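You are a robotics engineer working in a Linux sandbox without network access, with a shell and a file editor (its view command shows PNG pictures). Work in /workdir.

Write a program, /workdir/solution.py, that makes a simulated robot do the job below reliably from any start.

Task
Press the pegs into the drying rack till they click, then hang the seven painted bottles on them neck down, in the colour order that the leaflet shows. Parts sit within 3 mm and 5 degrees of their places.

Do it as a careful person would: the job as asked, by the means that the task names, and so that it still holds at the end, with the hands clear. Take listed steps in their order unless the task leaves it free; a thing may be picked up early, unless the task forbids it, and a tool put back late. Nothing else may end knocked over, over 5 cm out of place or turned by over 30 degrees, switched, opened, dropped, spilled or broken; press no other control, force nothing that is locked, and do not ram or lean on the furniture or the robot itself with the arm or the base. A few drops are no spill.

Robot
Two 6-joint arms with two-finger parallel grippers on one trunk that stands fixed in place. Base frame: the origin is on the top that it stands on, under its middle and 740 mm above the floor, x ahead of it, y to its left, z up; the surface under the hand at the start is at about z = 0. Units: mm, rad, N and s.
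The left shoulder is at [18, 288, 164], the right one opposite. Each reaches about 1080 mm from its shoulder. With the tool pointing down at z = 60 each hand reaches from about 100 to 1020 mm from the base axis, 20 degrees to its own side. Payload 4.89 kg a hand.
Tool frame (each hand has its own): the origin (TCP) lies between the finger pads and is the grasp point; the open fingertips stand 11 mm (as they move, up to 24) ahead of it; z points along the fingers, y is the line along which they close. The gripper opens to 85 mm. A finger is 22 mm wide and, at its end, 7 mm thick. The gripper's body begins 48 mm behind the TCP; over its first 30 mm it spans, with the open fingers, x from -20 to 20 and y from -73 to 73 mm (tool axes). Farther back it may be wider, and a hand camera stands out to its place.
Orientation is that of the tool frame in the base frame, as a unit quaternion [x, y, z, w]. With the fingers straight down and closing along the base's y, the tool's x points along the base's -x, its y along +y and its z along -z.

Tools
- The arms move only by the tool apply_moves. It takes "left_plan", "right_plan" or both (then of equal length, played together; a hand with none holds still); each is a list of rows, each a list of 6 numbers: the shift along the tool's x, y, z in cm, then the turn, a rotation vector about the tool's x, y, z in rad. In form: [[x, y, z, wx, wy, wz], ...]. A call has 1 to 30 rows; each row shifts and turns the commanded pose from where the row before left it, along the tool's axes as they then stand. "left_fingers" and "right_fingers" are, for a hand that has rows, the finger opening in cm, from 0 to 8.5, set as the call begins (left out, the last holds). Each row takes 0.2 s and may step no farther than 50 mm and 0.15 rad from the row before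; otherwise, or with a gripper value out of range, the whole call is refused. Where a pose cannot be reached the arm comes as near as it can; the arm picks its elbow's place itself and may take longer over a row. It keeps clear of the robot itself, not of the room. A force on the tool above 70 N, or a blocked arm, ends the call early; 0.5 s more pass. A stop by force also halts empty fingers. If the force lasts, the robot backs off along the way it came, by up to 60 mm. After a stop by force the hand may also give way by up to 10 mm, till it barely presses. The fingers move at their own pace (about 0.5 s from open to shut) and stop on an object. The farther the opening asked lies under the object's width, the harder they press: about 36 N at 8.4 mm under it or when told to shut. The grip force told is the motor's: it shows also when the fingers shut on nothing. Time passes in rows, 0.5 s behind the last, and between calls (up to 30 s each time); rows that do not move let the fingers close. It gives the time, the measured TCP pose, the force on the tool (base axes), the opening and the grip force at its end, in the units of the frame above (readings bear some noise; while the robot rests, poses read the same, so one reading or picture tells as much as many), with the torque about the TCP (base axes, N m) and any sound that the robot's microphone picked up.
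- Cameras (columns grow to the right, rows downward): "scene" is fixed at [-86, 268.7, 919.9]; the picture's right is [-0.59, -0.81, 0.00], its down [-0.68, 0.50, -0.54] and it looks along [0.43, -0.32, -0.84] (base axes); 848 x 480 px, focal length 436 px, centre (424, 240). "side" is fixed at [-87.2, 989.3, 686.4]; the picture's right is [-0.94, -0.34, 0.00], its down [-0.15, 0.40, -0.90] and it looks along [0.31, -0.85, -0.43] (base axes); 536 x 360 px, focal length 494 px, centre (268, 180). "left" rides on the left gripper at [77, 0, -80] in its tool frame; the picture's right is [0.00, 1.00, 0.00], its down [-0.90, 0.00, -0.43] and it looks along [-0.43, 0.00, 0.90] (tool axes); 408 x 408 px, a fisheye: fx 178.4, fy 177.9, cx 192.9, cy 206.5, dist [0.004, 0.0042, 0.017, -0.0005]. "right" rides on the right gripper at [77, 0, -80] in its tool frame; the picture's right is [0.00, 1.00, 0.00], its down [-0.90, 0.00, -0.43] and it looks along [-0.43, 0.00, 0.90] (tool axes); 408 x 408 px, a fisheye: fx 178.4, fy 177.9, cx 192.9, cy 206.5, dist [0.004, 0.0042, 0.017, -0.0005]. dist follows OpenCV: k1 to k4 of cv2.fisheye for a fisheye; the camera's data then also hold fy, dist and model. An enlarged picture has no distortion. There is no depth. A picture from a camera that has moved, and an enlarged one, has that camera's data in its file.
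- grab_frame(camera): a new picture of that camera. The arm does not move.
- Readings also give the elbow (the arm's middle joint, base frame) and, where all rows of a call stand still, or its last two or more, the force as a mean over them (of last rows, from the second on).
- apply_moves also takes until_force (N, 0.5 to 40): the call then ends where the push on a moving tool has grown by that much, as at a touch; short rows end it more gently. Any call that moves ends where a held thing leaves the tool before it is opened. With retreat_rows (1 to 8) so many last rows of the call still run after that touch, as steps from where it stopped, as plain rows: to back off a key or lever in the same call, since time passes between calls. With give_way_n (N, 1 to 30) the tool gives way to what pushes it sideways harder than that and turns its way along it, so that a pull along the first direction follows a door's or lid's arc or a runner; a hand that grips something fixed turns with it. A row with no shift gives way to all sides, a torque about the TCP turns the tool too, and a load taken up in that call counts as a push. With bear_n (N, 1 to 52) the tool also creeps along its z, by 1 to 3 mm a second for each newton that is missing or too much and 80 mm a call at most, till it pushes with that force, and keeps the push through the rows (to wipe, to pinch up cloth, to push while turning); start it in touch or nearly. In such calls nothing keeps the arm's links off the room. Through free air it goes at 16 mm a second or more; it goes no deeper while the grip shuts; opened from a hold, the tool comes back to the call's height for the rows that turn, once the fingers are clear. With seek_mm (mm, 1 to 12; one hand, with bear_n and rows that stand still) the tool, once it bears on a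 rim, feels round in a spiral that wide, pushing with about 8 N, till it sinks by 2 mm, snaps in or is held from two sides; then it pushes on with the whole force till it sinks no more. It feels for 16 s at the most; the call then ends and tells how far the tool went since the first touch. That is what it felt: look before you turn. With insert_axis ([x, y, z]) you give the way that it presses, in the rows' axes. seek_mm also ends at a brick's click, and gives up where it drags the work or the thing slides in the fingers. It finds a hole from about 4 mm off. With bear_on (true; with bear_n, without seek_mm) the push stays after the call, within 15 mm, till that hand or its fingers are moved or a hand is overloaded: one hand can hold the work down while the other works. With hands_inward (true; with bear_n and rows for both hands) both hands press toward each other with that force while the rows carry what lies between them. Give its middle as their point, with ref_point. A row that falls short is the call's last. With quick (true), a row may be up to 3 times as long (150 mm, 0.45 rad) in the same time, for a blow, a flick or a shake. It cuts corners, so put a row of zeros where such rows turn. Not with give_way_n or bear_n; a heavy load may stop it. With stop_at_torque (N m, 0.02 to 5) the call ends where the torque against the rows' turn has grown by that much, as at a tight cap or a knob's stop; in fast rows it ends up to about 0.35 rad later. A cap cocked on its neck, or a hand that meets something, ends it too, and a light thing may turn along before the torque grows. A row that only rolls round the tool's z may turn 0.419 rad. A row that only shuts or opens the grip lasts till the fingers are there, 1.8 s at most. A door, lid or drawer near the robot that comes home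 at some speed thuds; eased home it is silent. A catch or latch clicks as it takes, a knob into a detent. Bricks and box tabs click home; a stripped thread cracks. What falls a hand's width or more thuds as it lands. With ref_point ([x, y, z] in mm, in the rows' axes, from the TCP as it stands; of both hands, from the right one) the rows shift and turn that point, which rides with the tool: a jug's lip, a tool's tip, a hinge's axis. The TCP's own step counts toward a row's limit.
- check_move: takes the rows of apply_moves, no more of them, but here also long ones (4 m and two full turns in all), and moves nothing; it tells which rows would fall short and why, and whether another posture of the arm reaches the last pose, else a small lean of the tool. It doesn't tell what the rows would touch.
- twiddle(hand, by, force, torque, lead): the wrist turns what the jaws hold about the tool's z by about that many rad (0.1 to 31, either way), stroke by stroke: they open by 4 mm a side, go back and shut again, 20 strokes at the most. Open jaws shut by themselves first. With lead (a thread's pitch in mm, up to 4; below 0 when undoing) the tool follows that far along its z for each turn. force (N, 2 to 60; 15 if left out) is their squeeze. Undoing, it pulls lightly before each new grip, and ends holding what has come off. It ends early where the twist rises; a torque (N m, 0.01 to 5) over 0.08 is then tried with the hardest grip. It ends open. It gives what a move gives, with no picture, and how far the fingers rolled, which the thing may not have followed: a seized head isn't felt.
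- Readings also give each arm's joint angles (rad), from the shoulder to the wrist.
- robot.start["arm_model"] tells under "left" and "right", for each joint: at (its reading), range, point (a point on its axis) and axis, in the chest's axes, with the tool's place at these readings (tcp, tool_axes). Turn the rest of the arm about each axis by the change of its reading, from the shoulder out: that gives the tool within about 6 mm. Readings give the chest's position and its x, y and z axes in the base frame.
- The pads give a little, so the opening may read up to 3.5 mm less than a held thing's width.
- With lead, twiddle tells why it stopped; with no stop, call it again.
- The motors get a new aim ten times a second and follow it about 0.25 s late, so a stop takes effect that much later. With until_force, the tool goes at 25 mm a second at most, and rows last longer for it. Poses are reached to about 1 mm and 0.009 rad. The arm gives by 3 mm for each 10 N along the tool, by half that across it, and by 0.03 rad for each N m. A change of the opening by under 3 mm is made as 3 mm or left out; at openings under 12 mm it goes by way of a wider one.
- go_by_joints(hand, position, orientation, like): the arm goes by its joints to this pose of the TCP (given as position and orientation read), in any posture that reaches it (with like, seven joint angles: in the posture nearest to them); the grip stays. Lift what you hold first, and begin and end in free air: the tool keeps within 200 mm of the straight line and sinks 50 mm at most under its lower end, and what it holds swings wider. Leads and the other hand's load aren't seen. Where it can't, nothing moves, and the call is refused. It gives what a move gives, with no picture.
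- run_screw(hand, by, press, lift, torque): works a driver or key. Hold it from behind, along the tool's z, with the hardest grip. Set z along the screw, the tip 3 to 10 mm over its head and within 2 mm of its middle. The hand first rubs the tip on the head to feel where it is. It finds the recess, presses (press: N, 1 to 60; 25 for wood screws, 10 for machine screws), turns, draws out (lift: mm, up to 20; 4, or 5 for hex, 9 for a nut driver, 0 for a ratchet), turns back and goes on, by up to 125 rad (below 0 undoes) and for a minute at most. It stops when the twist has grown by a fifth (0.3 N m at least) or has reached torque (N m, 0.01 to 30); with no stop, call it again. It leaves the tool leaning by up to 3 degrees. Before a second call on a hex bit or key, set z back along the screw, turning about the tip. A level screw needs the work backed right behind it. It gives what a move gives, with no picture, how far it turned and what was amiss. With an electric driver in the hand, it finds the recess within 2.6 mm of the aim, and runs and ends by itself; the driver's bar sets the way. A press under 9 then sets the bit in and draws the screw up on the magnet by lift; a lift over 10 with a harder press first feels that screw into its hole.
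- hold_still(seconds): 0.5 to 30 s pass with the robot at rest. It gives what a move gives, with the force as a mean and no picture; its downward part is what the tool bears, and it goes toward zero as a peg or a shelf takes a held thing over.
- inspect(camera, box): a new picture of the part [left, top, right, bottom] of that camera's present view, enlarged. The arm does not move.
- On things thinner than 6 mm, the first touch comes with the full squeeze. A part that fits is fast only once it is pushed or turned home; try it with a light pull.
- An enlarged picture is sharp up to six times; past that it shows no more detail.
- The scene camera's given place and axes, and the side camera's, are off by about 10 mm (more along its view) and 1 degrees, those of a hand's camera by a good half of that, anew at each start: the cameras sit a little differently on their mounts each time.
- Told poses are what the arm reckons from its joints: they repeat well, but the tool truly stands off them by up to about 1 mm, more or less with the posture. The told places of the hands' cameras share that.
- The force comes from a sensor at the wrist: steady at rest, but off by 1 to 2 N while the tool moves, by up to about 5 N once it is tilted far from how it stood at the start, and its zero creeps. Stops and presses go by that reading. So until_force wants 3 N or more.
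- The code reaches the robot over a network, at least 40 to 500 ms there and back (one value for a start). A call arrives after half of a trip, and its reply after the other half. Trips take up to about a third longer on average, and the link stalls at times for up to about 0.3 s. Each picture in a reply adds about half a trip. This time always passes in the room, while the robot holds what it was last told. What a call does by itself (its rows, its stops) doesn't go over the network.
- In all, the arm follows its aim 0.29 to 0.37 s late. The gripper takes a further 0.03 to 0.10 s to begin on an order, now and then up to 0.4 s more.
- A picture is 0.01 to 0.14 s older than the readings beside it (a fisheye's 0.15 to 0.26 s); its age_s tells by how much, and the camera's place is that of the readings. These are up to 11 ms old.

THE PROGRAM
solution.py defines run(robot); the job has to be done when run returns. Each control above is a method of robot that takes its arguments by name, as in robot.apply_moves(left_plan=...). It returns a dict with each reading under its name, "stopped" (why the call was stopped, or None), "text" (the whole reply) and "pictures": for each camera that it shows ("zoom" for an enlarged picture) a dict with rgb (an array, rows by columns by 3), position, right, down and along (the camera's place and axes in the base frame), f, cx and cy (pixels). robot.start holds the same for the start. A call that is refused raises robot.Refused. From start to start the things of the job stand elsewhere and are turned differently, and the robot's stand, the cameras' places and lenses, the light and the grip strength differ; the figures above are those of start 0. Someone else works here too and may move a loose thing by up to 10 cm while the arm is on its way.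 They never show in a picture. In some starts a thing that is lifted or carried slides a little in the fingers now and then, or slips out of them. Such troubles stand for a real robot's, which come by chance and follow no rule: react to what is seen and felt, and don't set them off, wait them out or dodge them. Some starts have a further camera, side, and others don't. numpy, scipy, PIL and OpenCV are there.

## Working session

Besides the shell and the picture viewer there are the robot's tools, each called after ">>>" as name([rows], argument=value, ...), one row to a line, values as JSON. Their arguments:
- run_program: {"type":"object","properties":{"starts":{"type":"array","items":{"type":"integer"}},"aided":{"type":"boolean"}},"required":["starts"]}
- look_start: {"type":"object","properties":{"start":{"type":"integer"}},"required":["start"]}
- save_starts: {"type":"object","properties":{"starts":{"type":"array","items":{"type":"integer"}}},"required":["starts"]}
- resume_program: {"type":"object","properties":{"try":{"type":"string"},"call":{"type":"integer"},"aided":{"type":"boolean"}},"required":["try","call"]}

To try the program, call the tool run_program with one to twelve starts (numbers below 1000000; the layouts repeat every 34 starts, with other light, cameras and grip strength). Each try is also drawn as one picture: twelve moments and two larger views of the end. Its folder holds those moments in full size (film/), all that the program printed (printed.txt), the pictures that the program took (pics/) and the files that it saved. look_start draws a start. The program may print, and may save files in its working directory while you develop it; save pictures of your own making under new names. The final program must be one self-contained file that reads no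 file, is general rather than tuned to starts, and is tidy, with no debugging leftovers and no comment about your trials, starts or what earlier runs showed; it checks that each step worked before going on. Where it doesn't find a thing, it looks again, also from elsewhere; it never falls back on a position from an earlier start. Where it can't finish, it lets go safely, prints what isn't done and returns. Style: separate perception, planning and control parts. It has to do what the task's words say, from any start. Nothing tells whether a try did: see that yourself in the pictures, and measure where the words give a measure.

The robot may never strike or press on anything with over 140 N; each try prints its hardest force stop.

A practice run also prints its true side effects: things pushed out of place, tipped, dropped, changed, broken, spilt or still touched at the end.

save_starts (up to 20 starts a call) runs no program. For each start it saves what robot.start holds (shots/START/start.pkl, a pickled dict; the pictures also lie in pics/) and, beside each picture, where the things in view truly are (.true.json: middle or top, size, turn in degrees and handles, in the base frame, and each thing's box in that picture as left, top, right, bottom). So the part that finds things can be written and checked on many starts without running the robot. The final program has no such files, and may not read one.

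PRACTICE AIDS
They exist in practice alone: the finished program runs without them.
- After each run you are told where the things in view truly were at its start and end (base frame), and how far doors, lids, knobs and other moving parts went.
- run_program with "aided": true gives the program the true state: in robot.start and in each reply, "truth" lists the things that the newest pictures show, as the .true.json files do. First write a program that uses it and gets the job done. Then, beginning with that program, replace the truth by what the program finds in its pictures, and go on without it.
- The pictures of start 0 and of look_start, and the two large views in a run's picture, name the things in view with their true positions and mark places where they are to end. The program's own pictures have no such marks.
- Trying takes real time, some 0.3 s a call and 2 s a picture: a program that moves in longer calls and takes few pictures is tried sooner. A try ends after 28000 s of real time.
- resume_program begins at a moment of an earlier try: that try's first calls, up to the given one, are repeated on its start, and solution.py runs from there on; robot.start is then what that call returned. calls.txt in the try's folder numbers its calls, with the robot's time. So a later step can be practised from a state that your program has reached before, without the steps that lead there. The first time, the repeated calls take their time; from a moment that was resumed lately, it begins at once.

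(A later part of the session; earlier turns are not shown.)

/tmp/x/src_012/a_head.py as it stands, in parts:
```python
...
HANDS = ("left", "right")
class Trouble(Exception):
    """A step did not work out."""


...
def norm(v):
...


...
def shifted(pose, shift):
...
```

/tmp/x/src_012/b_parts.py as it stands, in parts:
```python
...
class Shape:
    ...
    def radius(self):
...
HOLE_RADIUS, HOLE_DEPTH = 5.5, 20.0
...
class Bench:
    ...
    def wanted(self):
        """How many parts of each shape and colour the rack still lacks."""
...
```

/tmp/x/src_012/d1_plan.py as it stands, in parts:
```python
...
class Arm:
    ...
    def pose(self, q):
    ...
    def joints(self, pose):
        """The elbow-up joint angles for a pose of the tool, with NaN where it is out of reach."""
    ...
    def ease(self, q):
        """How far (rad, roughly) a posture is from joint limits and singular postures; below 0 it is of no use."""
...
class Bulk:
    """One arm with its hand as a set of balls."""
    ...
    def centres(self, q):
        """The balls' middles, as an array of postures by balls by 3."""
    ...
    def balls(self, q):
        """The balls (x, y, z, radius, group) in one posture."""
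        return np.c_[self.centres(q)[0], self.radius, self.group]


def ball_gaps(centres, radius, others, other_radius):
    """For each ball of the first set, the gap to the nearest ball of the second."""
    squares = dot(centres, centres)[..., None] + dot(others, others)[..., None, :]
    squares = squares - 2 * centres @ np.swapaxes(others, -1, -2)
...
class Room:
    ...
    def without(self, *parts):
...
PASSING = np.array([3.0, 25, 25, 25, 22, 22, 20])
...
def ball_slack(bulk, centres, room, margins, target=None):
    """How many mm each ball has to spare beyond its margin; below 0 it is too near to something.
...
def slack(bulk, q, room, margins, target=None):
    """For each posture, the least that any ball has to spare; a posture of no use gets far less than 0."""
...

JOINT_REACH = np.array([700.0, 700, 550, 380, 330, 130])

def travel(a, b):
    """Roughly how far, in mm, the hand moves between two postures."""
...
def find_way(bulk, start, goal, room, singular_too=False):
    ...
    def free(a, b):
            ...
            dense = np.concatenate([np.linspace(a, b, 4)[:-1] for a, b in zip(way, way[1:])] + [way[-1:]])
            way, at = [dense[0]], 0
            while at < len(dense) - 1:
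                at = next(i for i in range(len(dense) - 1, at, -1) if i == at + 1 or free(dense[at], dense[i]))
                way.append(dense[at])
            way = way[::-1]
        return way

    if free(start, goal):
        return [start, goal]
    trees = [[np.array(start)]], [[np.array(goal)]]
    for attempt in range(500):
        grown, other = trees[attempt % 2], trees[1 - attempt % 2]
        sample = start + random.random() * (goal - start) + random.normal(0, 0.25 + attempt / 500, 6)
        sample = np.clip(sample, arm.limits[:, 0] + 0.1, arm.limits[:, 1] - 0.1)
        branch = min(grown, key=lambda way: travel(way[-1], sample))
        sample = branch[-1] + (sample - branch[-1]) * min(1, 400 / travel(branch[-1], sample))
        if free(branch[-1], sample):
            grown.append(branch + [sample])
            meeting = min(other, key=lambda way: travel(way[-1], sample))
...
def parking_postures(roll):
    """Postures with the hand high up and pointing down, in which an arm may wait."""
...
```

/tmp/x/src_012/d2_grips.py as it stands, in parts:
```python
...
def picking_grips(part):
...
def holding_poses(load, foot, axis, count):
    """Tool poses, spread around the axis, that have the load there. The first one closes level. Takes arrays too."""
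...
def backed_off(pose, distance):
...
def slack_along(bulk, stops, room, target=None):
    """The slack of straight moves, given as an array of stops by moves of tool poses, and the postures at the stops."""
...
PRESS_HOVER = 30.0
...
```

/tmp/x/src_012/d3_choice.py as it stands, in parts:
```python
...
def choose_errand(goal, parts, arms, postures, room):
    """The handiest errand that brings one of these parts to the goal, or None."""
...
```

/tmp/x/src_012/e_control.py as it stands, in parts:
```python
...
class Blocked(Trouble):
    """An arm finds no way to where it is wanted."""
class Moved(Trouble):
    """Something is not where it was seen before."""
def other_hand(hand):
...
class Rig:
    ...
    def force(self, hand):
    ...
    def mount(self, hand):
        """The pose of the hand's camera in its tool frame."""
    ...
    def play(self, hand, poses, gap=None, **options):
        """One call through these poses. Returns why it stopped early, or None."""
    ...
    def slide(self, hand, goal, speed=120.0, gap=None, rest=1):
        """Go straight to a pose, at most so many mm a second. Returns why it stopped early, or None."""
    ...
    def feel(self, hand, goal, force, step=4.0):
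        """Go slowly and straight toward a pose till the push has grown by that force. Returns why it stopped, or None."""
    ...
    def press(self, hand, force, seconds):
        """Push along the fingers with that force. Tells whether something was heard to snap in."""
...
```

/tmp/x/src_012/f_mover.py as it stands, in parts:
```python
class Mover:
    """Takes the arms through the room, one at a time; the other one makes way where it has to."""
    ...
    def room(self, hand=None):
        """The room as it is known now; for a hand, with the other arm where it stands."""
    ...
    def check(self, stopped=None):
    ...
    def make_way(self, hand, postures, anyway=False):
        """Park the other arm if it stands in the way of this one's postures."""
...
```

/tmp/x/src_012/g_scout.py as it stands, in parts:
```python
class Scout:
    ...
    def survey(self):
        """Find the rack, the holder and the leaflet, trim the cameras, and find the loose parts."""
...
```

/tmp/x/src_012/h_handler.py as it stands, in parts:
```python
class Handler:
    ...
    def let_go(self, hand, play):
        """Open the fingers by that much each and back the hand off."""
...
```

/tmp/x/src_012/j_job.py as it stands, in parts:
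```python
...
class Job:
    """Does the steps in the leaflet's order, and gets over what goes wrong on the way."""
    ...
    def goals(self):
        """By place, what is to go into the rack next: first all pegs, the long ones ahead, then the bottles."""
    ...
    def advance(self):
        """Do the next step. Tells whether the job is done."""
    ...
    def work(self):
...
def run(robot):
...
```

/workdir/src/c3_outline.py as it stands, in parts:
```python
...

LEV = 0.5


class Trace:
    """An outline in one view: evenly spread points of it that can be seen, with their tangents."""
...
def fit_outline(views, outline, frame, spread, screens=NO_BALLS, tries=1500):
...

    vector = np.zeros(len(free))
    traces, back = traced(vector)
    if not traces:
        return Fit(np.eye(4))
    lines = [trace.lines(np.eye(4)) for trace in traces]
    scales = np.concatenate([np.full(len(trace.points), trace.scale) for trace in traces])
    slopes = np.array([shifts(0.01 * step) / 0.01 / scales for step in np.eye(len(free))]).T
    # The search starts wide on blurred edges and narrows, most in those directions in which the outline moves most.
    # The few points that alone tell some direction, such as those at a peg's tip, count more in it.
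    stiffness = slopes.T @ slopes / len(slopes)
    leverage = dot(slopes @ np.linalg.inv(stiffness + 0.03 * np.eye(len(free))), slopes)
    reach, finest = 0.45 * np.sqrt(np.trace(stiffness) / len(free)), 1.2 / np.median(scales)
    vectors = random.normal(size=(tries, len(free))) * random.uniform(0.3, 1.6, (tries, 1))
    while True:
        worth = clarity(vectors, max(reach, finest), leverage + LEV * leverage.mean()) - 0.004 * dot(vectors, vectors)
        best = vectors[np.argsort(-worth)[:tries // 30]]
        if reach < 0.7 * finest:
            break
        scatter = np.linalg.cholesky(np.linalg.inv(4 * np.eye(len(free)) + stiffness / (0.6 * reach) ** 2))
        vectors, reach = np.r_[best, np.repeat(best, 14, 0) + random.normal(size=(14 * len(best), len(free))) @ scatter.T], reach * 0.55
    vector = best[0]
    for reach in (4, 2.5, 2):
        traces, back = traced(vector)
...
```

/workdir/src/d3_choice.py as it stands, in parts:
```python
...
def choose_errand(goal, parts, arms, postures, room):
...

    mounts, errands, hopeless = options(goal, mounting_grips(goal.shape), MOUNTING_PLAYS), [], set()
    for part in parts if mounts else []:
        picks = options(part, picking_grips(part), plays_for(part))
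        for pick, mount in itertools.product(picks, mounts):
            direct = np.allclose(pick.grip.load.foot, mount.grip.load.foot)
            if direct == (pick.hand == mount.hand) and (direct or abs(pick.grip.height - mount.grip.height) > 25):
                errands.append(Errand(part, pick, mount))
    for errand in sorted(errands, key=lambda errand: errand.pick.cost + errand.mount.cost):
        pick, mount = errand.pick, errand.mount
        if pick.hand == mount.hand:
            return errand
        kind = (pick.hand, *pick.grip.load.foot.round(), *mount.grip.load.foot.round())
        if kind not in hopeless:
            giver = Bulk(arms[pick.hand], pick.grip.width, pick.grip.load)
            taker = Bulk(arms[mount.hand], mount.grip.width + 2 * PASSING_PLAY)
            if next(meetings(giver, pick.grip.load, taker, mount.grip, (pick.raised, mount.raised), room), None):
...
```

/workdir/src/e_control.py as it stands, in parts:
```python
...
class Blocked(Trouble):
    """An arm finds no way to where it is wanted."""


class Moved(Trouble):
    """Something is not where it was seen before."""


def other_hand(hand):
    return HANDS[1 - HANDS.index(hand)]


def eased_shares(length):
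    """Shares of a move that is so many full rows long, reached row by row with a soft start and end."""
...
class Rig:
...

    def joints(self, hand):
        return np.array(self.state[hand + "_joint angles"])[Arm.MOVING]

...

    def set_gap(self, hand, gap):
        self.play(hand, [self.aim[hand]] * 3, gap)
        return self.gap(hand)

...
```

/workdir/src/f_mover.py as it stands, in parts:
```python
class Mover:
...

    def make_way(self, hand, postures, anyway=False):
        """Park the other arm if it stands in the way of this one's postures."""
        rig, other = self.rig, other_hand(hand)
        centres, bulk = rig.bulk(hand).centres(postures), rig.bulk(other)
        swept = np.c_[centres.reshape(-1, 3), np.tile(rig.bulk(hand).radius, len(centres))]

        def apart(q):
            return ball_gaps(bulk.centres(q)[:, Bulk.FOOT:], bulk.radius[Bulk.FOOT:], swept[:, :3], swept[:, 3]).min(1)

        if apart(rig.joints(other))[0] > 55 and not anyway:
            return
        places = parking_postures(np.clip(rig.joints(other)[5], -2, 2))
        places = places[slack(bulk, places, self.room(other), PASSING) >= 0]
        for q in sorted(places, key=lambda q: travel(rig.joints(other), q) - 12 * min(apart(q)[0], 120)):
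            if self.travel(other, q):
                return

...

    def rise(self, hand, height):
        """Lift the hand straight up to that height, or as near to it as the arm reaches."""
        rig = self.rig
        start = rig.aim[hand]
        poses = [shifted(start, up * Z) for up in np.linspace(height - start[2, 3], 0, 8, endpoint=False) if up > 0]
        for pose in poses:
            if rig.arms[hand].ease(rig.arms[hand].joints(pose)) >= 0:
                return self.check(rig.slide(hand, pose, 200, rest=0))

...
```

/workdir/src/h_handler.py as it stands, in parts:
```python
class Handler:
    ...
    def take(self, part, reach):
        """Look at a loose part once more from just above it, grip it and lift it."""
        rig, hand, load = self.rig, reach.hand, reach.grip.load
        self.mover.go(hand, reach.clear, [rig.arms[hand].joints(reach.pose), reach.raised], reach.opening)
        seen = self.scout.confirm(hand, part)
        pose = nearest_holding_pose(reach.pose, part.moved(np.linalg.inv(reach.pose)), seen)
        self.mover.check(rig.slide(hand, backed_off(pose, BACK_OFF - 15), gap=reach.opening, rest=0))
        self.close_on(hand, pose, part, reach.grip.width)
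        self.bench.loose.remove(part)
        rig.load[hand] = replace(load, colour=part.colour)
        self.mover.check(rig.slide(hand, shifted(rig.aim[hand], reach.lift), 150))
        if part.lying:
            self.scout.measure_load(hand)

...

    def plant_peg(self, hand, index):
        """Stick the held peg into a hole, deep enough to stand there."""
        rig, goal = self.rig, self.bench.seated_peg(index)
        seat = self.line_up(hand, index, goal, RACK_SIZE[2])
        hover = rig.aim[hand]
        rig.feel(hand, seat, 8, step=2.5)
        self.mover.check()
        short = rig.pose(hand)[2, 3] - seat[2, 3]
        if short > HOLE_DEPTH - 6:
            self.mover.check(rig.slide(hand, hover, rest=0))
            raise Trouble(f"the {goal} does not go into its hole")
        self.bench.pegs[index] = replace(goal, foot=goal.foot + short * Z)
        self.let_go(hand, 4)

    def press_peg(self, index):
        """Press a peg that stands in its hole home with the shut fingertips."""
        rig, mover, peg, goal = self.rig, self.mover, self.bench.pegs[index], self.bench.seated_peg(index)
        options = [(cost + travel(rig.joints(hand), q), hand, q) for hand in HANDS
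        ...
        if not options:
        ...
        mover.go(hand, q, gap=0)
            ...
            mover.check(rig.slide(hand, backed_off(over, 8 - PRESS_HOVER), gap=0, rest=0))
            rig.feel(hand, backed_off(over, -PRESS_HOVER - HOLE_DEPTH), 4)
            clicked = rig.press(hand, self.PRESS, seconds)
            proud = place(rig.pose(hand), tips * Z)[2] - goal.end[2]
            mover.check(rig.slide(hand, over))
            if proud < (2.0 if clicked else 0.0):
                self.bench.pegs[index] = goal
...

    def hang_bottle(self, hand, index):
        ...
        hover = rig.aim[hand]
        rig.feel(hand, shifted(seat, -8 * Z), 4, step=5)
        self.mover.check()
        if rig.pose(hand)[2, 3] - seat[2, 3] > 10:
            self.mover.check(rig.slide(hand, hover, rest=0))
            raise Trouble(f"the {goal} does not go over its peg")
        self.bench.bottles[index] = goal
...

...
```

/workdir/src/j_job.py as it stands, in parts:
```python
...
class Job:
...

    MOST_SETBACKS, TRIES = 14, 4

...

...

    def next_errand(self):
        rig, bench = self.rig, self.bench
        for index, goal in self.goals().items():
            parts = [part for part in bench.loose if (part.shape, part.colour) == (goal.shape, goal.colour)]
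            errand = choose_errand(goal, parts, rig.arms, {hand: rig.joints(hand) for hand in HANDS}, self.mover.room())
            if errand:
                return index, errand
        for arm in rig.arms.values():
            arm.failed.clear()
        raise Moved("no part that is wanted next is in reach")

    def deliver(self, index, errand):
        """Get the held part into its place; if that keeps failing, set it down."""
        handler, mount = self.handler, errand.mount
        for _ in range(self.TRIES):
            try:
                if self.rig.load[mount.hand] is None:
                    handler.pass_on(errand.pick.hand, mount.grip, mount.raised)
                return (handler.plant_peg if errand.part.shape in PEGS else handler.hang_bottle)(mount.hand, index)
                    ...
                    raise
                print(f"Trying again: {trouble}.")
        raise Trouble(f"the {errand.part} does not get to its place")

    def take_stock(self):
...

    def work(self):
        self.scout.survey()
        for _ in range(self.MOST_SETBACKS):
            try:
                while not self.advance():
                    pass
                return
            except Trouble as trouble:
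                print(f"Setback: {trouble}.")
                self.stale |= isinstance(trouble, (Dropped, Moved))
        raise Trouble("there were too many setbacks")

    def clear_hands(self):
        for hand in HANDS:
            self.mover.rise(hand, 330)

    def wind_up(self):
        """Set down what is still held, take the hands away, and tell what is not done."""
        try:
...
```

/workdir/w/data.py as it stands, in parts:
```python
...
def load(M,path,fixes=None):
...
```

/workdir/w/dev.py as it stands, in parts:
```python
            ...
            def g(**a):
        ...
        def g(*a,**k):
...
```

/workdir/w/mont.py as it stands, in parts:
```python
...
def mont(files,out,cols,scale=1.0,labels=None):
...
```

```bash
cd /workdir/w; cat > h2.py <<'E'
ne=M.Job.next_errand
def next_errand(s):
    try: return ne(s)
    except M.Moved:
        p=s.bench.loose[0]; room=M.replace(s.mover.room().without(p),floor=0)
        print(p,p.foot,p.axis,[(b[0][:3,3],b[1]) for b in room.boxes],file=sys.stderr)
        for h in M.HANDS:
          arm=s.rig.arms[h]
          for grip in M.picking_grips(p):
            poses=M.holding_poses(grip.load,p.foot,p.axis,36); poses=poses[(poses[:,2,2]<-0.5)&(np.abs(poses[:,2,1])<0.55)]
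            B=M.Bulk(arm,grip.width,grip.load); q=arm.joints(poses); ez=arm.ease(q)
            if not (ez>=0).any(): print(h,grip.height,grip.load.axis,'ease',ez.max().round(2),file=sys.stderr); continue
            q=q[ez>=0]; sp=M.ball_slack(B,B.centres(q),room,M.WORKING); i=sp.min(1).argmax()
            print(h,grip.height,grip.load.axis,q[i],np.array([sp[i,B.group==g].min() for g in range(6)]),file=sys.stderr)
        raise SystemExit
M.Job.next_errand=next_errand
E
(HOOK=h2.py python t9.py 4 > /tmp/x/b.txt 2>&1 &  HOOK=h2.py python t9.py 21 > /tmp/x/c.txt 2>&1; wait); for f in b c; do cut -c1-330 /tmp/x/$f.txt; echo; done
```

```text
white mini bottle [ 187.93 -307.38   20.  ] [-1.   -0.05  0.  ] [(array([280., -85.,  14.]), array([ 70., 150.,  14.])), (array([ 460., -425.,   22.]), array([150.,  16.,  22.])), (array([670.07, 429.41, 102.1 ]), array([155., 810.,  60.])), (array([1206.8 , -292.73,   55.32]), array([ 500, 3000, 3000]))]
left 46.0 [ 0.94  0.   -0.34] [1.37 0.73 1.77 3.06 1.84 1.43] [ 89.9   18.64   4.15   6.35 -12.2   -9.34]
left 46.0 [-0.94  0.   -0.34] [ 1.37  0.73  1.77  3.06  1.84 -1.71] [ 89.9   18.64   4.15   6.35 -12.2   -9.34]
left 46.0 [1. 0. 0.] [1.24 0.67 1.69 2.69 1.48 1.31] [ 89.9   48.03   7.65  62.72  -6.04 -11.31]
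left 46.0 [-1.  0.  0.] [ 1.24  0.67  1.69  2.69  1.48 -1.83] [ 89.9   48.03   7.65  62.72  -6.04 -11.31]
left 46.0 [ 0.77  0.   -0.64] [1.49 0.84 1.67 3.05 2.25 1.54] [ 89.9  -18.14 -17.48 -28.85 -28.    -9.18]
left 46.0 [-0.77  0.   -0.64] [ 1.49  0.84  1.67  3.05  2.25 -1.6 ] [ 89.9  -18.14 -17.48 -28.85 -28.    -9.18]
left 46.0 [0.98 0.   0.21] [1.21 0.76 1.36 2.05 1.37 1.25] [ 89.9   39.02  35.15  65.25 -16.75 -12.5 ]
left 46.0 [-0.98  0.    0.21] [ 1.21  0.76  1.36  2.05  1.37 -1.89] [ 89.9   39.02  35.15  65.25 -13.41 -12.5 ]
left 90 [ 0.94  0.   -0.34] [1.44 0.72 1.76 3.03 1.88 1.5 ] [ 89.9   17.33  23.81   4.91 -23.8  -28.17]
left 90 [-0.94  0.   -0.34] [ 1.44  0.72  1.76  3.03  1.88 -1.64] [ 89.9   17.33  23.81   4.91 -23.8  -28.17]
left 90 [1. 0. 0.] [1.3  0.66 1.81 2.99 1.46 1.38] [ 89.9   42.52   0.28  26.42 -13.88 -27.74]
left 90 [-1.  0.  0.] [ 1.3   0.66  1.81  2.99  1.46 -1.76] [ 89.9   42.52   0.28  26.42 -13.88 -27.74]
left 90 [ 0.77  0.   -0.64] [1.56 0.83 1.65 2.97 2.29 1.62] [ 89.9  -11.68  -9.42 -19.75 -29.75 -28.68]
left 90 [-0.77  0.   -0.64] [ 1.56  0.83  1.65  2.97  2.29 -1.52] [ 89.9  -11.68  -9.42 -19.75 -29.75 -28.68]
left 90 [1. 0. 0.] [1.29 0.65 1.82 2.98 1.46 1.38] [ 89.9   47.24   5.04  24.22 -10.12 -23.93]
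left 90 [-1.  0.  0.] [ 1.29  0.65  1.82  2.98  1.46 -1.77] [ 89.9   47.24   5.04  24.22 -10.12 -23.93]
right 46.0 [ 0.94  0.   -0.34] ease -0.08
right 46.0 [-0.94  0.   -0.34] ease -0.08
right 46.0 [1. 0. 0.] [ 0.68 -0.35  2.77  2.1   1.99  0.7 ] [ 89.9  133.83 116.94  -2.26 -21.62  -6.73]
right 46.0 [-1.  0.  0.] [ 0.68 -0.35  2.77  2.1   1.99 -2.44] [ 89.9  133.83 116.94  -2.26  10.62  -6.73]
right 46.0 [ 0.77  0.   -0.64] ease -0.16
right 46.0 [-0.77  0.   -0.64] ease -0.16
right 46.0 [0.98 0.   0.21] [ 0.55 -0.27  2.71  1.98  1.91  0.63] [ 89.9  134.89 123.96  24.83 -17.93  -7.84]
right 46.0 [-0.98  0.    0.21] [ 0.55 -0.27  2.71  1.98  1.91 -2.51] [ 89.9  134.89 123.96  24.83  15.39  -7.84]
right 90 [ 0.94  0.   -0.34] ease -0.02
right 90 [-0.94  0.   -0.34] ease -0.02
right 90 [1. 0. 0.] [ 0.84 -0.44  2.77  1.95  1.93  0.86] [ 89.9  132.38 126.73   0.79 -32.96 -11.74]
right 90 [-1.  0.  0.] [ 0.84 -0.44  2.77  1.95  1.93 -2.29] [ 89.9  132.38 126.73   0.79 -14.15 -11.74]
right 90 [ 0.77  0.   -0.64] ease -0.04
right 90 [-0.77  0.   -0.64] ease -0.04
right 90 [1. 0. 0.] [ 0.85 -0.45  2.75  1.92  1.93  0.87] [ 89.9  132.24 133.2    8.67 -30.07  -7.93]
right 90 [-1.  0.  0.] [ 0.85 -0.45  2.75  1.92  1.93 -2.27] [ 89.9  132.24 133.2    8.67 -12.99  -7.93]

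white mini bottle [ 196.97 -673.26   20.  ] [-1.   -0.03 -0.  ] [(array([ 280., -185.,   14.]), array([ 70., 150.,  14.])), (array([ 460., -525.,   22.]), array([150.,  16.,  22.])), (array([650.15, 325.  , 102.1 ]), array([155., 810.,  60.])), (array([1212.16, -401.  ,   55.32]), array([ 500, 3000, 3000]))]
left 46.0 [ 0.94  0.   -0.34] ease -1.0
left 46.0 [-0.94  0.   -0.34] ease -1.0
left 46.0 [1. 0. 0.] ease -1.0
left 46.0 [-1.  0.  0.] ease -1.0
left 46.0 [ 0.77  0.   -0.64] ease -1.0
left 46.0 [-0.77  0.   -0.64] ease -1.0
left 46.0 [0.98 0.   0.21] ease -1.0
left 46.0 [-0.98  0.    0.21] ease -1.0
left 90 [ 0.94  0.   -0.34] ease -1.0
left 90 [-0.94  0.   -0.34] ease -1.0
left 90 [1. 0. 0.] ease -1.0
left 90 [-1.  0.  0.] ease -1.0
left 90 [ 0.77  0.   -0.64] ease -1.0
left 90 [-0.77  0.   -0.64] ease -1.0
left 90 [1. 0. 0.] ease -1.0
left 90 [-1.  0.  0.] ease -1.0
right 46.0 [ 0.94  0.   -0.34] ease -1.0
right 46.0 [-0.94  0.   -0.34] ease -1.0
right 46.0 [1. 0. 0.] ease -1.0
right 46.0 [-1.  0.  0.] ease -1.0
right 46.0 [ 0.77  0.   -0.64] ease -1.0
right 46.0 [-0.77  0.   -0.64] ease -1.0
right 46.0 [0.98 0.   0.21] ease -1.0
right 46.0 [-0.98  0.    0.21] ease -1.0
right 90 [ 0.94  0.   -0.34] ease -1.0
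right 90 [-0.94  0.   -0.34] ease -1.0
right 90 [1. 0. 0.] ease -1.0
right 90 [-1.  0.  0.] ease -1.0
right 90 [ 0.77  0.   -0.64] ease -1.0
right 90 [-0.77  0.   -0.64] ease -1.0
right 90 [1. 0. 0.] ease -1.0
right 90 [-1.  0.  0.] ease -1.0
```

```bash
cd /workdir/w; cat > h3.py <<'E'
ne=M.Job.next_errand
def next_errand(s):
    try: r=ne(s)
    except M.Moved: raise SystemExit
    want=list(s.goals())[0]
    if r[1].part.shape in M.BOTTLES: print(r[0],r[1].part,r[1].part.middle,r[1].pick.hand,r[1].pick.grip.height,[np.round(a.pans,2) for a in s.rig.arms.values()],file=sys.stderr)
    if r[0]!=want and not hasattr(s,'said'):
        s.said=1; g=s.goals()[want]
        for p in [p for p in s.bench.loose if (p.shape,p.colour)==(g.shape,g.colour)]:
          room=M.replace(s.mover.room().without(p),floor=0); print('SKIP',p,p.middle,[(str(o),o.middle) for o in s.bench.loose if o is not p],file=sys.stderr)
          for h in M.HANDS:
           arm=s.rig.arms[h]
           for grip in M.picking_grips(p):
            poses=M.holding_poses(grip.load,p.foot,p.axis,36); poses=poses[(poses[:,2,2]<-0.5)&(np.abs(poses[:,2,1])<0.55)]
            B=M.Bulk(arm,grip.width,grip.load); row=[]
            for up in (0,30,80,140,170,200):
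                q=arm.joints(M.shifted(poses,up*M.Z)); row.append(M.slack(B,q,room,M.WORKING))
            row=np.array(row); back=M.slack_along(M.Bulk(arm,grip.width+10),[M.backed_off(poses,k*75) for k in (0,.2,.5,1)],room,p)[0]
            for i in np.argsort(-row[0])[:1]:
                if row[0,i]>-8: print(' ',h,grip.height,grip.load.axis,poses[i,:3,2],row[:,i],back[i].round(1),arm.joints(poses[i]),file=sys.stderr)
    return r
M.Job.next_errand=next_errand
E
(HOOK=h3.py python t9.py 4 > /tmp/x/b.txt 2>&1 &  HOOK=h3.py python t9.py 21 > /tmp/x/c.txt 2>&1; wait); for f in b c; do cut -c1-300 /tmp/x/$f.txt; echo; done; grep -n "mini" ../runs/011_start55/out.txt | cut -c1-200 | head
```

```text
0 black cordial bottle [ 325. -530.   74.] right 121 [array([-2.97,  2.97]), array([-1.06,  2.97])]
1 pink cordial bottle [ 371. -298.   74.] right 121 [array([-2.97,  2.97]), array([-1.06,  2.97])]
2 black cordial bottle [ 373. -677.   65.] right 121 [array([-2.97,  2.97]), array([-1.07,  2.97])]
3 pink mini bottle [ 298. -276.   59.] left 91 [array([-2.97,  2.97]), array([-1.07,  2.97])]
5 blue mini bottle [ 250. -466.   59.] right 91 [array([-2.97,  2.97]), array([-1.06,  2.97])]
SKIP white mini bottle [ 138. -310.   20.] [('blue mini bottle', array([ 250., -466.,   59.])), ('pink mini bottle', array([ 254., -403.,   59.]))]
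  right 46.0 [-1.  0.  0.] [ 0.03 -0.5  -0.87] [ -6.73   2.11 -10.12 -15.19  -1.7   10.08] -7.8 [ 0.68 -0.35  2.77  2.1   1.99 -2.44]
  right 46.0 [-0.98  0.    0.21] [-0.18 -0.5  -0.85] [ -7.84   2.11 -18.01 -23.75 -11.37   1.53] -8.9 [ 0.55 -0.27  2.71  1.98  1.91 -2.51]
6 pink mini bottle [ 254. -403.   59.] right 91 [array([-2.97,  2.97]), array([-1.06,  2.97])]

0 black cordial bottle [ 365. -473.   74.] right 121 [array([-2.97,  2.97]), array([-1.31,  2.97])]
1 pink cordial bottle [ 430. -782.   24.] right 120 [array([-2.97,  2.97]), array([-1.32,  2.97])]
2 black cordial bottle [ 489. -785.   24.] right 59.800000000000004 [array([-2.97,  2.97]), array([-1.31,  2.97])]
3 pink mini bottle [ 226. -600.   59.] right 91 [array([-2.97,  2.97]), array([-1.32,  2.97])]
5 blue mini bottle [ 304. -580.   59.] right 91 [array([-2.97,  2.97]), array([-1.31,  2.97])]
SKIP white mini bottle [ 147. -675.   20.] [('blue mini bottle', array([ 304., -580.,   59.])), ('pink mini bottle', array([ 224., -459.,   59.]))]
6 pink mini bottle [ 224. -459.   59.] right 91 [array([-2.97,  2.97]), array([-1.3 ,  2.97])]

34:578 3 mini bottle [ 304. -580.   59.] right 91 [ 0.  0. -1.] 53 > left [0. 0. 1.]
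36:640 4 mini bottle [ 226. -600.   59.] right 91 [ 0.3  0.  -1. ] 53 > left [0. 0. 1.]
38:706 5 mini bottle [ 224. -459.   59.] right 91 [-0.3  0.  -1. ] 53 > left [0. 0. 1.]
39:DROPPED the mini bottle has left the right hand 724.4 t_elbow: [-111.9, -177.9, 468.1]
44:[('mini bottle', [245.0, -150.0, 98.0], 180), ('mini bottle', [147.0, -675.0, 20.0], 90), ('mini bottle', [245.0, -80.0, 98.0], 180), ('mini bottle', [238.0, -389.0, 29.0], 90), ('cordial bottle', 
```

```bash
cd /workdir/w; python - <<'E'
import cv2,json,numpy as np,mont
ims=[]
for s in (4,21):
    im=cv2.imread(f'/workdir/shots/{s}/pics/000_scene.png'); ims.append(im)
    print([(t['centre'],t['yaw'],t['tilt']) for t in json.load(open(f'/workdir/shots/{s}/pics/000_scene.true.json'))['things'] if 'bottle' in t['name']])
ims=[cv2.resize(i[120:420,380:760],None,fx=2,fy=2,interpolation=cv2.INTER_CUBIC) for i in ims]
mont.mont(ims,'a.png',2)
E
```

```text
[([250.0, -466.0, 59.0], -90.0, 0), ([254.0, -403.0, 59.0], 141.0, 0), ([298.0, -276.0, 59.0], 162.0, 0), ([138.0, -310.0, 20.0], -87.0, 90), ([325.0, -530.0, 74.0], 175.0, 0), ([371.0, -298.0, 74.0], -180.0, 0), ([373.0, -677.0, 65.0], 121.0, 0)]
[([226.0, -600.0, 59.0], 87.0, 0), ([147.0, -675.0, 20.0], 92.0, 90), ([304.0, -580.0, 59.0], -89.0, 0), ([224.0, -459.0, 59.0], -172.0, 0), ([430.0, -782.0, 24.0], 177.0, 90), ([365.0, -473.0, 74.0], -79.0, 0), ([489.0, -785.0, 24.0], 4.0, 90), ([430.0, 200.0, 40.0], 0.0, 90)]
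```

View /workdir/w/a.png

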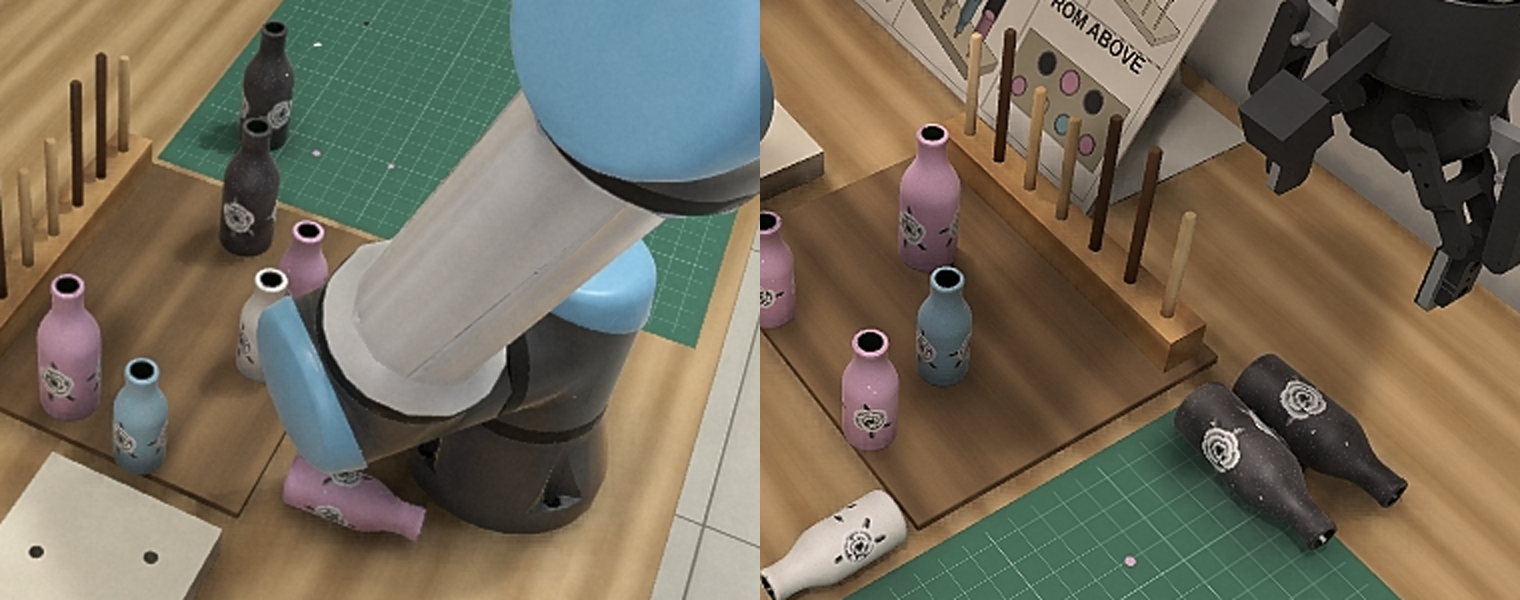

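```bash
cd /workdir; python - <<'E'
def sub(p,*pairs):
    s=open(p).read()
    for a,b in zip(pairs[::2],pairs[1::2]):
        assert s.count(a)==1,(p,a,s.count(a)); s=s.replace(a,b)
    open(p,'w').write(s)
sub('src/c3_outline.py',"LEV = 0.5\n\n\n","","leverage + LEV * leverage.mean()","leverage + leverage.mean() / 2",
"""    # The search starts wide on blurred edges and narrows, most in those directions in which the outline moves most.
    # The few points that alone tell some direction, such as those at a peg's tip, count more in it.
""","""    # The search starts wide on blurred edges and narrows, most in those directions in which the outline moves most.
    # Points that are alone in telling some direction, such as those at a peg's tip, count more.
""")
sub('src/d1_plan.py',"""    if free(start, goal):
        return [start, goal]
    trees = [[np.array(start)]], [[np.array(goal)]]
""","""    def rising(q):
        ways = [[np.array(q)]]
        for above in arm.joints(np.array([shifted(arm.pose(q), up * Z) for up in (60, 120, 180)])):
            if arm.ease(above) < 0 or not free(ways[-1][-1], above):
                break
            ways.append(ways[-1] + [above])
        return ways

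    if free(start, goal):
        return [start, goal]
    trees = rising(start), rising(goal)
""","""JOINT_REACH =""",'''def in_shoulders_way(part, arms):
    """Whether a part stands where an arm's low shoulder swings."""
    return not part.lying and any(norm((part.middle - arm.base)[:2]) < 240 for arm in arms.values())


JOINT_REACH =''',
'''        return np.c_[self.centres(q)[0], self.radius, self.group]
''','''        return np.c_[self.centres(q)[0], self.radius, self.group]

    def gap_to(self, q, balls):
        """How near the moving part of the arm comes to these balls in that posture."""
        return ball_gaps(self.centres(q)[0, self.FOOT:], self.radius[self.FOOT:], balls[:, :3], balls[:, 3]).min()
''')
sub('src/d3_choice.py',"key=lambda errand: errand.pick.cost + errand.mount.cost):","""key=lambda one: (not in_shoulders_way(one.part, arms), one.pick.cost + one.mount.cost)):""")
s=open('src/f_mover.py').read()
a=s.index("    def make_way"); b=s.index("    def rise")
s=s[:a]+'''    def make_way(self, hand, balls, anyway):
        """Park an arm if it stands in the way of these balls."""
        rig, bulk = self.rig, self.rig.bulk(hand)
        if bulk.gap_to(rig.joints(hand), balls) > 55 and not anyway:
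            return
        places = parking_postures(np.clip(rig.joints(hand)[5], -2, 2))
        places = places[slack(bulk, places, self.room(hand), PASSING) >= 0]
        for q in sorted(places, key=lambda q: travel(rig.joints(hand), q) - 12 * min(bulk.gap_to(q, balls), 120)):
            if travel(rig.joints(hand), q) < 10 or self.travel(hand, q):
                return

    def go(self, hand, goal, later=(), gap=None, load=None):
        """Go to a posture. The other arm also makes way for the later postures, in which the hand may get that load."""
        rig, other = self.rig, other_hand(hand)
        bulk = Bulk(rig.arms[hand], max(gap or 0, rig.bulk(hand).gap), load or rig.load[hand])
        passed = np.concatenate([rig.bulk(hand).balls(q) for q in np.linspace(rig.joints(hand), goal, 6)[2:]])
        working = np.concatenate([bulk.balls(q) for q in (goal, *later)])
        for anyway in (False, True):
            self.make_way(other, np.r_[passed, working], anyway)
            if rig.bulk(other).gap_to(rig.joints(other), working) > 10 and self.travel(hand, goal, later, gap):
                return
        rig.arms[hand].failed.append(goal)
        raise Blocked(f"there is no free way for the {hand} arm")

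'''+s[b:]
open('src/f_mover.py','w').write(s)
sub('src/h_handler.py',"self.mover.go(hand, reach.clear, [rig.arms[hand].joints(reach.pose), reach.raised], reach.opening)",
"self.mover.go(hand, reach.clear, np.linspace(rig.arms[hand].joints(reach.pose), reach.raised, 4), reach.opening, load)",
'''        self.mover.check()
        short = rig.pose(hand)[2, 3] - seat[2, 3]
        if short > HOLE_DEPTH - 6:
            self.mover.check(rig.slide(hand, hover, rest=0))
            raise Trouble(f"the {goal} does not go into its hole")
        self.bench.pegs[index] = replace(goal, foot=goal.foot + short * Z)
        self.let_go(hand, 4)
''','''        self.mover.check()
        if rig.height_over(hand, seat) > 7:
            rig.seek(hand, 14)
            self.mover.check()
        short = rig.height_over(hand, seat)
        if short > 9:
            self.withdraw(hand, hover)
            raise Trouble(f"the {goal} does not go into its hole")
        self.bench.pegs[index] = replace(goal, foot=goal.foot + short * Z)
        self.let_go(hand, 4)
''',
'''            rig.feel(hand, backed_off(over, -PRESS_HOVER - HOLE_DEPTH), 4)
            clicked = rig.press(hand, self.PRESS, seconds)
''','''            if not rig.feel(hand, backed_off(over, -PRESS_HOVER - 6), 4):
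                mover.check(rig.slide(hand, over))
                del self.bench.pegs[index]
                raise Moved(f"the {peg} is not felt in its hole")
            clicked = rig.press(hand, self.PRESS, seconds)
''',
"            if proud < (2.0 if clicked else 0.0):","            if -6 < proud < (2.0 if clicked else 0.0):",
'''        rig.feel(hand, shifted(seat, -8 * Z), 4, step=5)
        self.mover.check()
        if rig.pose(hand)[2, 3] - seat[2, 3] > 10:
            self.mover.check(rig.slide(hand, hover, rest=0))
            raise''','''        touched = rig.feel(hand, shifted(seat, -8 * Z), 4, step=5)
        self.mover.check()
        if not touched or rig.height_over(hand, seat) > 10:
            self.withdraw(hand, hover)
            raise''',
'''    def plant_peg(''','''    def withdraw(self, hand, hover):
        """Take a load that has not gone in straight up to the height of that pose."""
        rig = self.rig
        self.mover.check(rig.slide(hand, shifted(rig.aim[hand], -rig.height_over(hand, hover) * Z), rest=0))

    def plant_peg(''')
sub('src/e_control.py','''    def set_gap(''','''    def seek(self, hand, force):
        """Feel round for a hole below the load, and push down into it with that force."""
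        self.play(hand, [self.aim[hand]] * 3, bear_n=force, seek_mm=5, insert_axis=(-Z @ self.aim[hand][:3, :3]).tolist())
        self.aim[hand] = self.pose(hand)

    def set_gap(''','''    def joints(self, hand):
''','''    def height_over(self, hand, pose):
        return self.pose(hand)[2, 3] - pose[2, 3]

    def joints(self, hand):
''')
s=open('src/j_job.py').read()
a=s.index("    def next_errand"); b=s.index("    def deliver")
s=s[:a]+'''    def next_errand(self):
        """A place and an errand for it. What stands in a shoulder's way is taken first, and put there last; an arm
        works close to the robot itself only where nothing else is left to do."""
        rig, bench, options = self.rig, self.bench, []
        for (index, goal), caution in itertools.product(self.goals().items(), (0, -12)):
            parts = [part for part in bench.loose if (part.shape, part.colour) == (goal.shape, goal.colour)]
            clears = any(in_shoulders_way(part, rig.arms) for part in parts)
            options.append(((in_shoulders_way(goal, rig.arms), -caution, not clears), index, goal, parts, caution))
        for _, index, goal, parts, caution in sorted(options, key=lambda option: option[0]):
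            errand = choose_errand(goal, parts, rig.arms, {hand: rig.joints(hand) for hand in HANDS},
                                   replace(self.mover.room(), caution=caution))
            if errand:
                return index, errand
        for arm in rig.arms.values():
            arm.failed.clear()
        raise Lacking("no part that is wanted next is in reach")

'''+s[b:]
a=s.index("    def work"); b=s.index("    def clear_hands")
s=s[:a]+'''    def work(self):
        """Go on step by step. Setbacks wear the patience down, and each further part in its place restores it."""
        self.scout.survey()
        patience, most = self.PATIENCE, 0
        while patience > 0:
            try:
                if self.advance():
                    return
            except Trouble as trouble:
                print(f"Setback: {trouble}.")
                self.stale |= isinstance(trouble, (Dropped, Moved))
                patience -= trouble.weight
            done = len(self.bench.clicked) + len(self.bench.bottles)
            if done > most:
                patience, most = self.PATIENCE, done
        raise Trouble("there were too many setbacks in a row")

'''+s[b:]
s=s.replace("MOST_SETBACKS, TRIES = 14, 4","PATIENCE = 24")
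s=s.replace('''        handler, mount = self.handler, errand.mount
        for _ in range(self.TRIES):
''','''        handler, mount, patience = self.handler, errand.mount, self.PATIENCE / 2
        while patience > 0:
''').replace('''                print(f"Trying again: {trouble}.")
''','''                print(f"Trying again: {trouble}.")
                patience -= trouble.weight
''')
open('src/j_job.py','w').write(s)
sub('src/a_head.py','''    """A step did not work out."""
''','''    """A step did not work out. The weight tells how much that counts against going on."""

    weight = 3
''')
sub('src/e_control.py','''    """An arm finds no way to where it is wanted."""
''','''    """An arm finds no way to where it is wanted."""

    weight = 1
''','''    """Something is not where it was seen before."""
''','''    """Something is not where it was seen before."""


class Lacking(Moved):
    """A wanted part is not found, or no hand can get at it."""

    weight = 8
''')
E
cd w; sed -i 's/h=\[h for h in s.M.HANDS if h+._plan. in k\]\[0\]; back/h=[h for h in s.M.HANDS if h+"_plan" in k][0]; back/' fake.py
(python t9.py $(seq 0 2 33) > /tmp/x/a.txt 2>&1 & python t9.py $(seq 1 2 33) > /tmp/x/b.txt 2>&1; wait) ; cat /tmp/x/[ab].txt | cut -c1-250
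```

```text
Traceback (most recent call last):
  File "/workdir/w/t9.py", line 28, in <module>
    with contextlib.redirect_stdout(o): M.run(fk)
                                        ~~~~~^^^^
  File "/workdir/src/j_job.py", line 150, in run
    job.work()
    ~~~~~~~~^^
  File "/workdir/src/j_job.py", line 117, in work
    if self.advance():
       ~~~~~~~~~~~~^^
  File "/workdir/src/j_job.py", line 106, in advance
    self.handler.take(errand.part, errand.pick)
    ~~~~~~~~~~~~~~~~~^^^^^^^^^^^^^^^^^^^^^^^^^^
  File "/workdir/src/h_handler.py", line 35, in take
    seen = self.scout.confirm(hand, part)
  File "/workdir/w/t9.py", line 22, in <lambda>
    S=M.Scout; S.second_look=lambda s,v,p:p; S.confirm=lambda s,h,p:(pegs.remove(p) if p in pegs else bot.remove(p)) or p; S.measure_load=lambda *a,**k:None; S.sight_place=lambda *a:np.zeros(3); S.hanging_at=lambda s,v,i:s.bench.hung_bottle(i)
                                                                                                      ~~~~~~~~~~^^^
ValueError: list.remove(x): x not in list
1 735 279 25 [5, 5, 3] OK
3 744 276 24 [5, 5, 3] Trying again: there is no free way for the right arm. | OK
5 743 278 21 [5, 5, 3] OK
Traceback (most recent call last):
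  File "/workdir/w/t9.py", line 28, in <module>
    with contextlib.redirect_stdout(o): M.run(fk)
                                        ~~~~~^^^^
  File "/workdir/src/j_job.py", line 150, in run
    job.work()
    ~~~~~~~~^^
  File "/workdir/src/j_job.py", line 117, in work
    if self.advance():
       ~~~~~~~~~~~~^^
  File "/workdir/src/j_job.py", line 106, in advance
    self.handler.take(errand.part, errand.pick)
    ~~~~~~~~~~~~~~~~~^^^^^^^^^^^^^^^^^^^^^^^^^^
  File "/workdir/src/h_handler.py", line 35, in take
    seen = self.scout.confirm(hand, part)
  File "/workdir/w/t9.py", line 22, in <lambda>
    S=M.Scout; S.second_look=lambda s,v,p:p; S.confirm=lambda s,h,p:(pegs.remove(p) if p in pegs else bot.remove(p)) or p; S.measure_load=lambda *a,**k:None; S.sight_place=lambda *a:np.zeros(3); S.hanging_at=lambda s,v,i:s.bench.hung_bottle(i)
                                                                                                      ~~~~~~~~~~^^^
ValueError: list.remove(x): x not in list
```

```bash
cd /workdir/w; python - <<'E'
s=open('t9.py').read()
s=s.replace("    with contextlib.redirect_stdout(o): M.run(fk)\n","    with contextlib.redirect_stdout(o):\n        try: M.run(fk)\n        except Exception as e: print('CRASH',repr(e))\n")
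open('t9.py','w').write(s)
E
python t9.py 0 7
```

```text
0 333 134 16 [5, 5] Trying again: there is no free way for the right arm. | Trying again: there is no free way for the right arm. | Trying again: there is no free way for the right arm. | Trying again: there is no free way for the right arm. | Trying again: there is no free way for the right arm. | Trying again: there is no free way for the right arm. | Trying again: there is no free way for the right arm. | Trying again: there is no free way for the right arm. | Trying again: there is no free way for the right arm. | Trying again: 
7 297 115 15 [5, 5] Trying again: there is no free way for the right arm. | Trying again: there is no free way for the right arm. | Trying again: there is no free way for the right arm. | Trying again: there is no free way for the right arm. | Trying again: there is no free way for the right arm. | Trying again: there is no free way for the right arm. | Trying again: there is no free way for the right arm. | Trying again: there is no free way for the right arm. | Trying again: there is no free way for the right arm. | Trying again: 
```

```bash
cd /workdir/w; cat > h4.py <<'E'
go=M.Mover.go
def go2(s,hand,goal,later=(),gap=None,load=None):
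    try: return go(s,hand,goal,later,gap,load)
    except M.Blocked:
        rig=s.rig; o=M.other_hand(hand); B=M.Bulk(rig.arms[hand],max(gap or 0,rig.bulk(hand).gap),load or rig.load[hand]); W=np.concatenate([B.balls(q) for q in (goal,*later)])
        P=M.parking_postures(0.0); ob=rig.bulk(o)
        print('BLK',hand,rig.joints(hand),goal,rig.arms[hand].pose(goal)[:3,3],'other',rig.joints(o),rig.arms[o].pans,ob.gap_to(rig.joints(o),W),np.array([ob.gap_to(q,W) for q in P]).round(),M.slack(ob,P,s.room(o),M.PASSING).round(),file=sys.stderr)
        s.n=getattr(s,'n',0)+1
        if s.n>1: raise SystemExit
        raise
M.Mover.go=go2
E
cat h1.py | head -8 >> h4.py; HOOK=h4.py python t9.py 0 2>&1 | cut -c1-700;  HOOK=h4.py python t9.py 7 2>&1 | cut -c1-700
```

```text
BLK right [ 1.15 -0.01  1.8   2.11  1.65 -1.4 ] [ 1.47  0.52  1.27  1.68  2.08 -2.2 ] [115.22 249.3  226.95] other [ 0.5  -0.3   1.65  1.35  1.57  0.19] (np.float64(-2.97206), np.float64(2.97206)) -3.905881124959123 [-49. -49. -64. -64. -81. -81. -68. -68.  -4.  -4. -41.  50.] [ 17.  17.  36.  36.  64.  64.  71.  71.  15.  36. -89.  -9.]
BLK right [ 0.4  -0.13  1.72  1.59  1.57 -1.43] [ 1.21  0.64  0.74  1.38  1.57 -0.62] [194. 320. 335.] other [ 0.05 -0.3   1.2   0.9   1.57  0.19] (np.float64(-2.97206), np.float64(2.97206)) 6.300476005595712 [-66. -66. -46. -46. -13. -13.   5.   1. -46. -30. -22.   9.] [28. 28. 48. 48. 60. 60. 71. 71. 71. 71. 71. 71.]
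BLK right [ 1.2   0.35  1.44  1.88  1.8  -1.95] [ 1.46  0.64  1.13  1.56  2.19 -2.82] [146.36 269.43 211.  ] other [ 0.5  -0.3   1.2   0.9   1.57 -0.02] (np.float64(-2.97206), np.float64(2.97206)) -22.453932194373706 [-43. -43. -63. -63. -82. -82. -68. -68. -22. -22. -36.  28.] [-69. -69. -19. -19.  16.  16.  50.  50. -86.   4. -90.  -6.]
BLK right [ 1.2   0.35  1.44  1.88  1.8  -1.95] [ 1.5   0.73  0.84  1.33  2.18 -2.77] [114.47 301.31 264.54] other [ 0.5  -0.3   1.2   0.9   1.57 -0.02] (np.float64(-2.97206), np.float64(2.97206)) -32.120303890903664 [-81. -81. -80. -80. -74. -74. -71. -71. -32. -32. -55.  -1.] [-69. -69. -19. -19.  16.  16.  50.  50. -86.   4. -90.  -6.]
```

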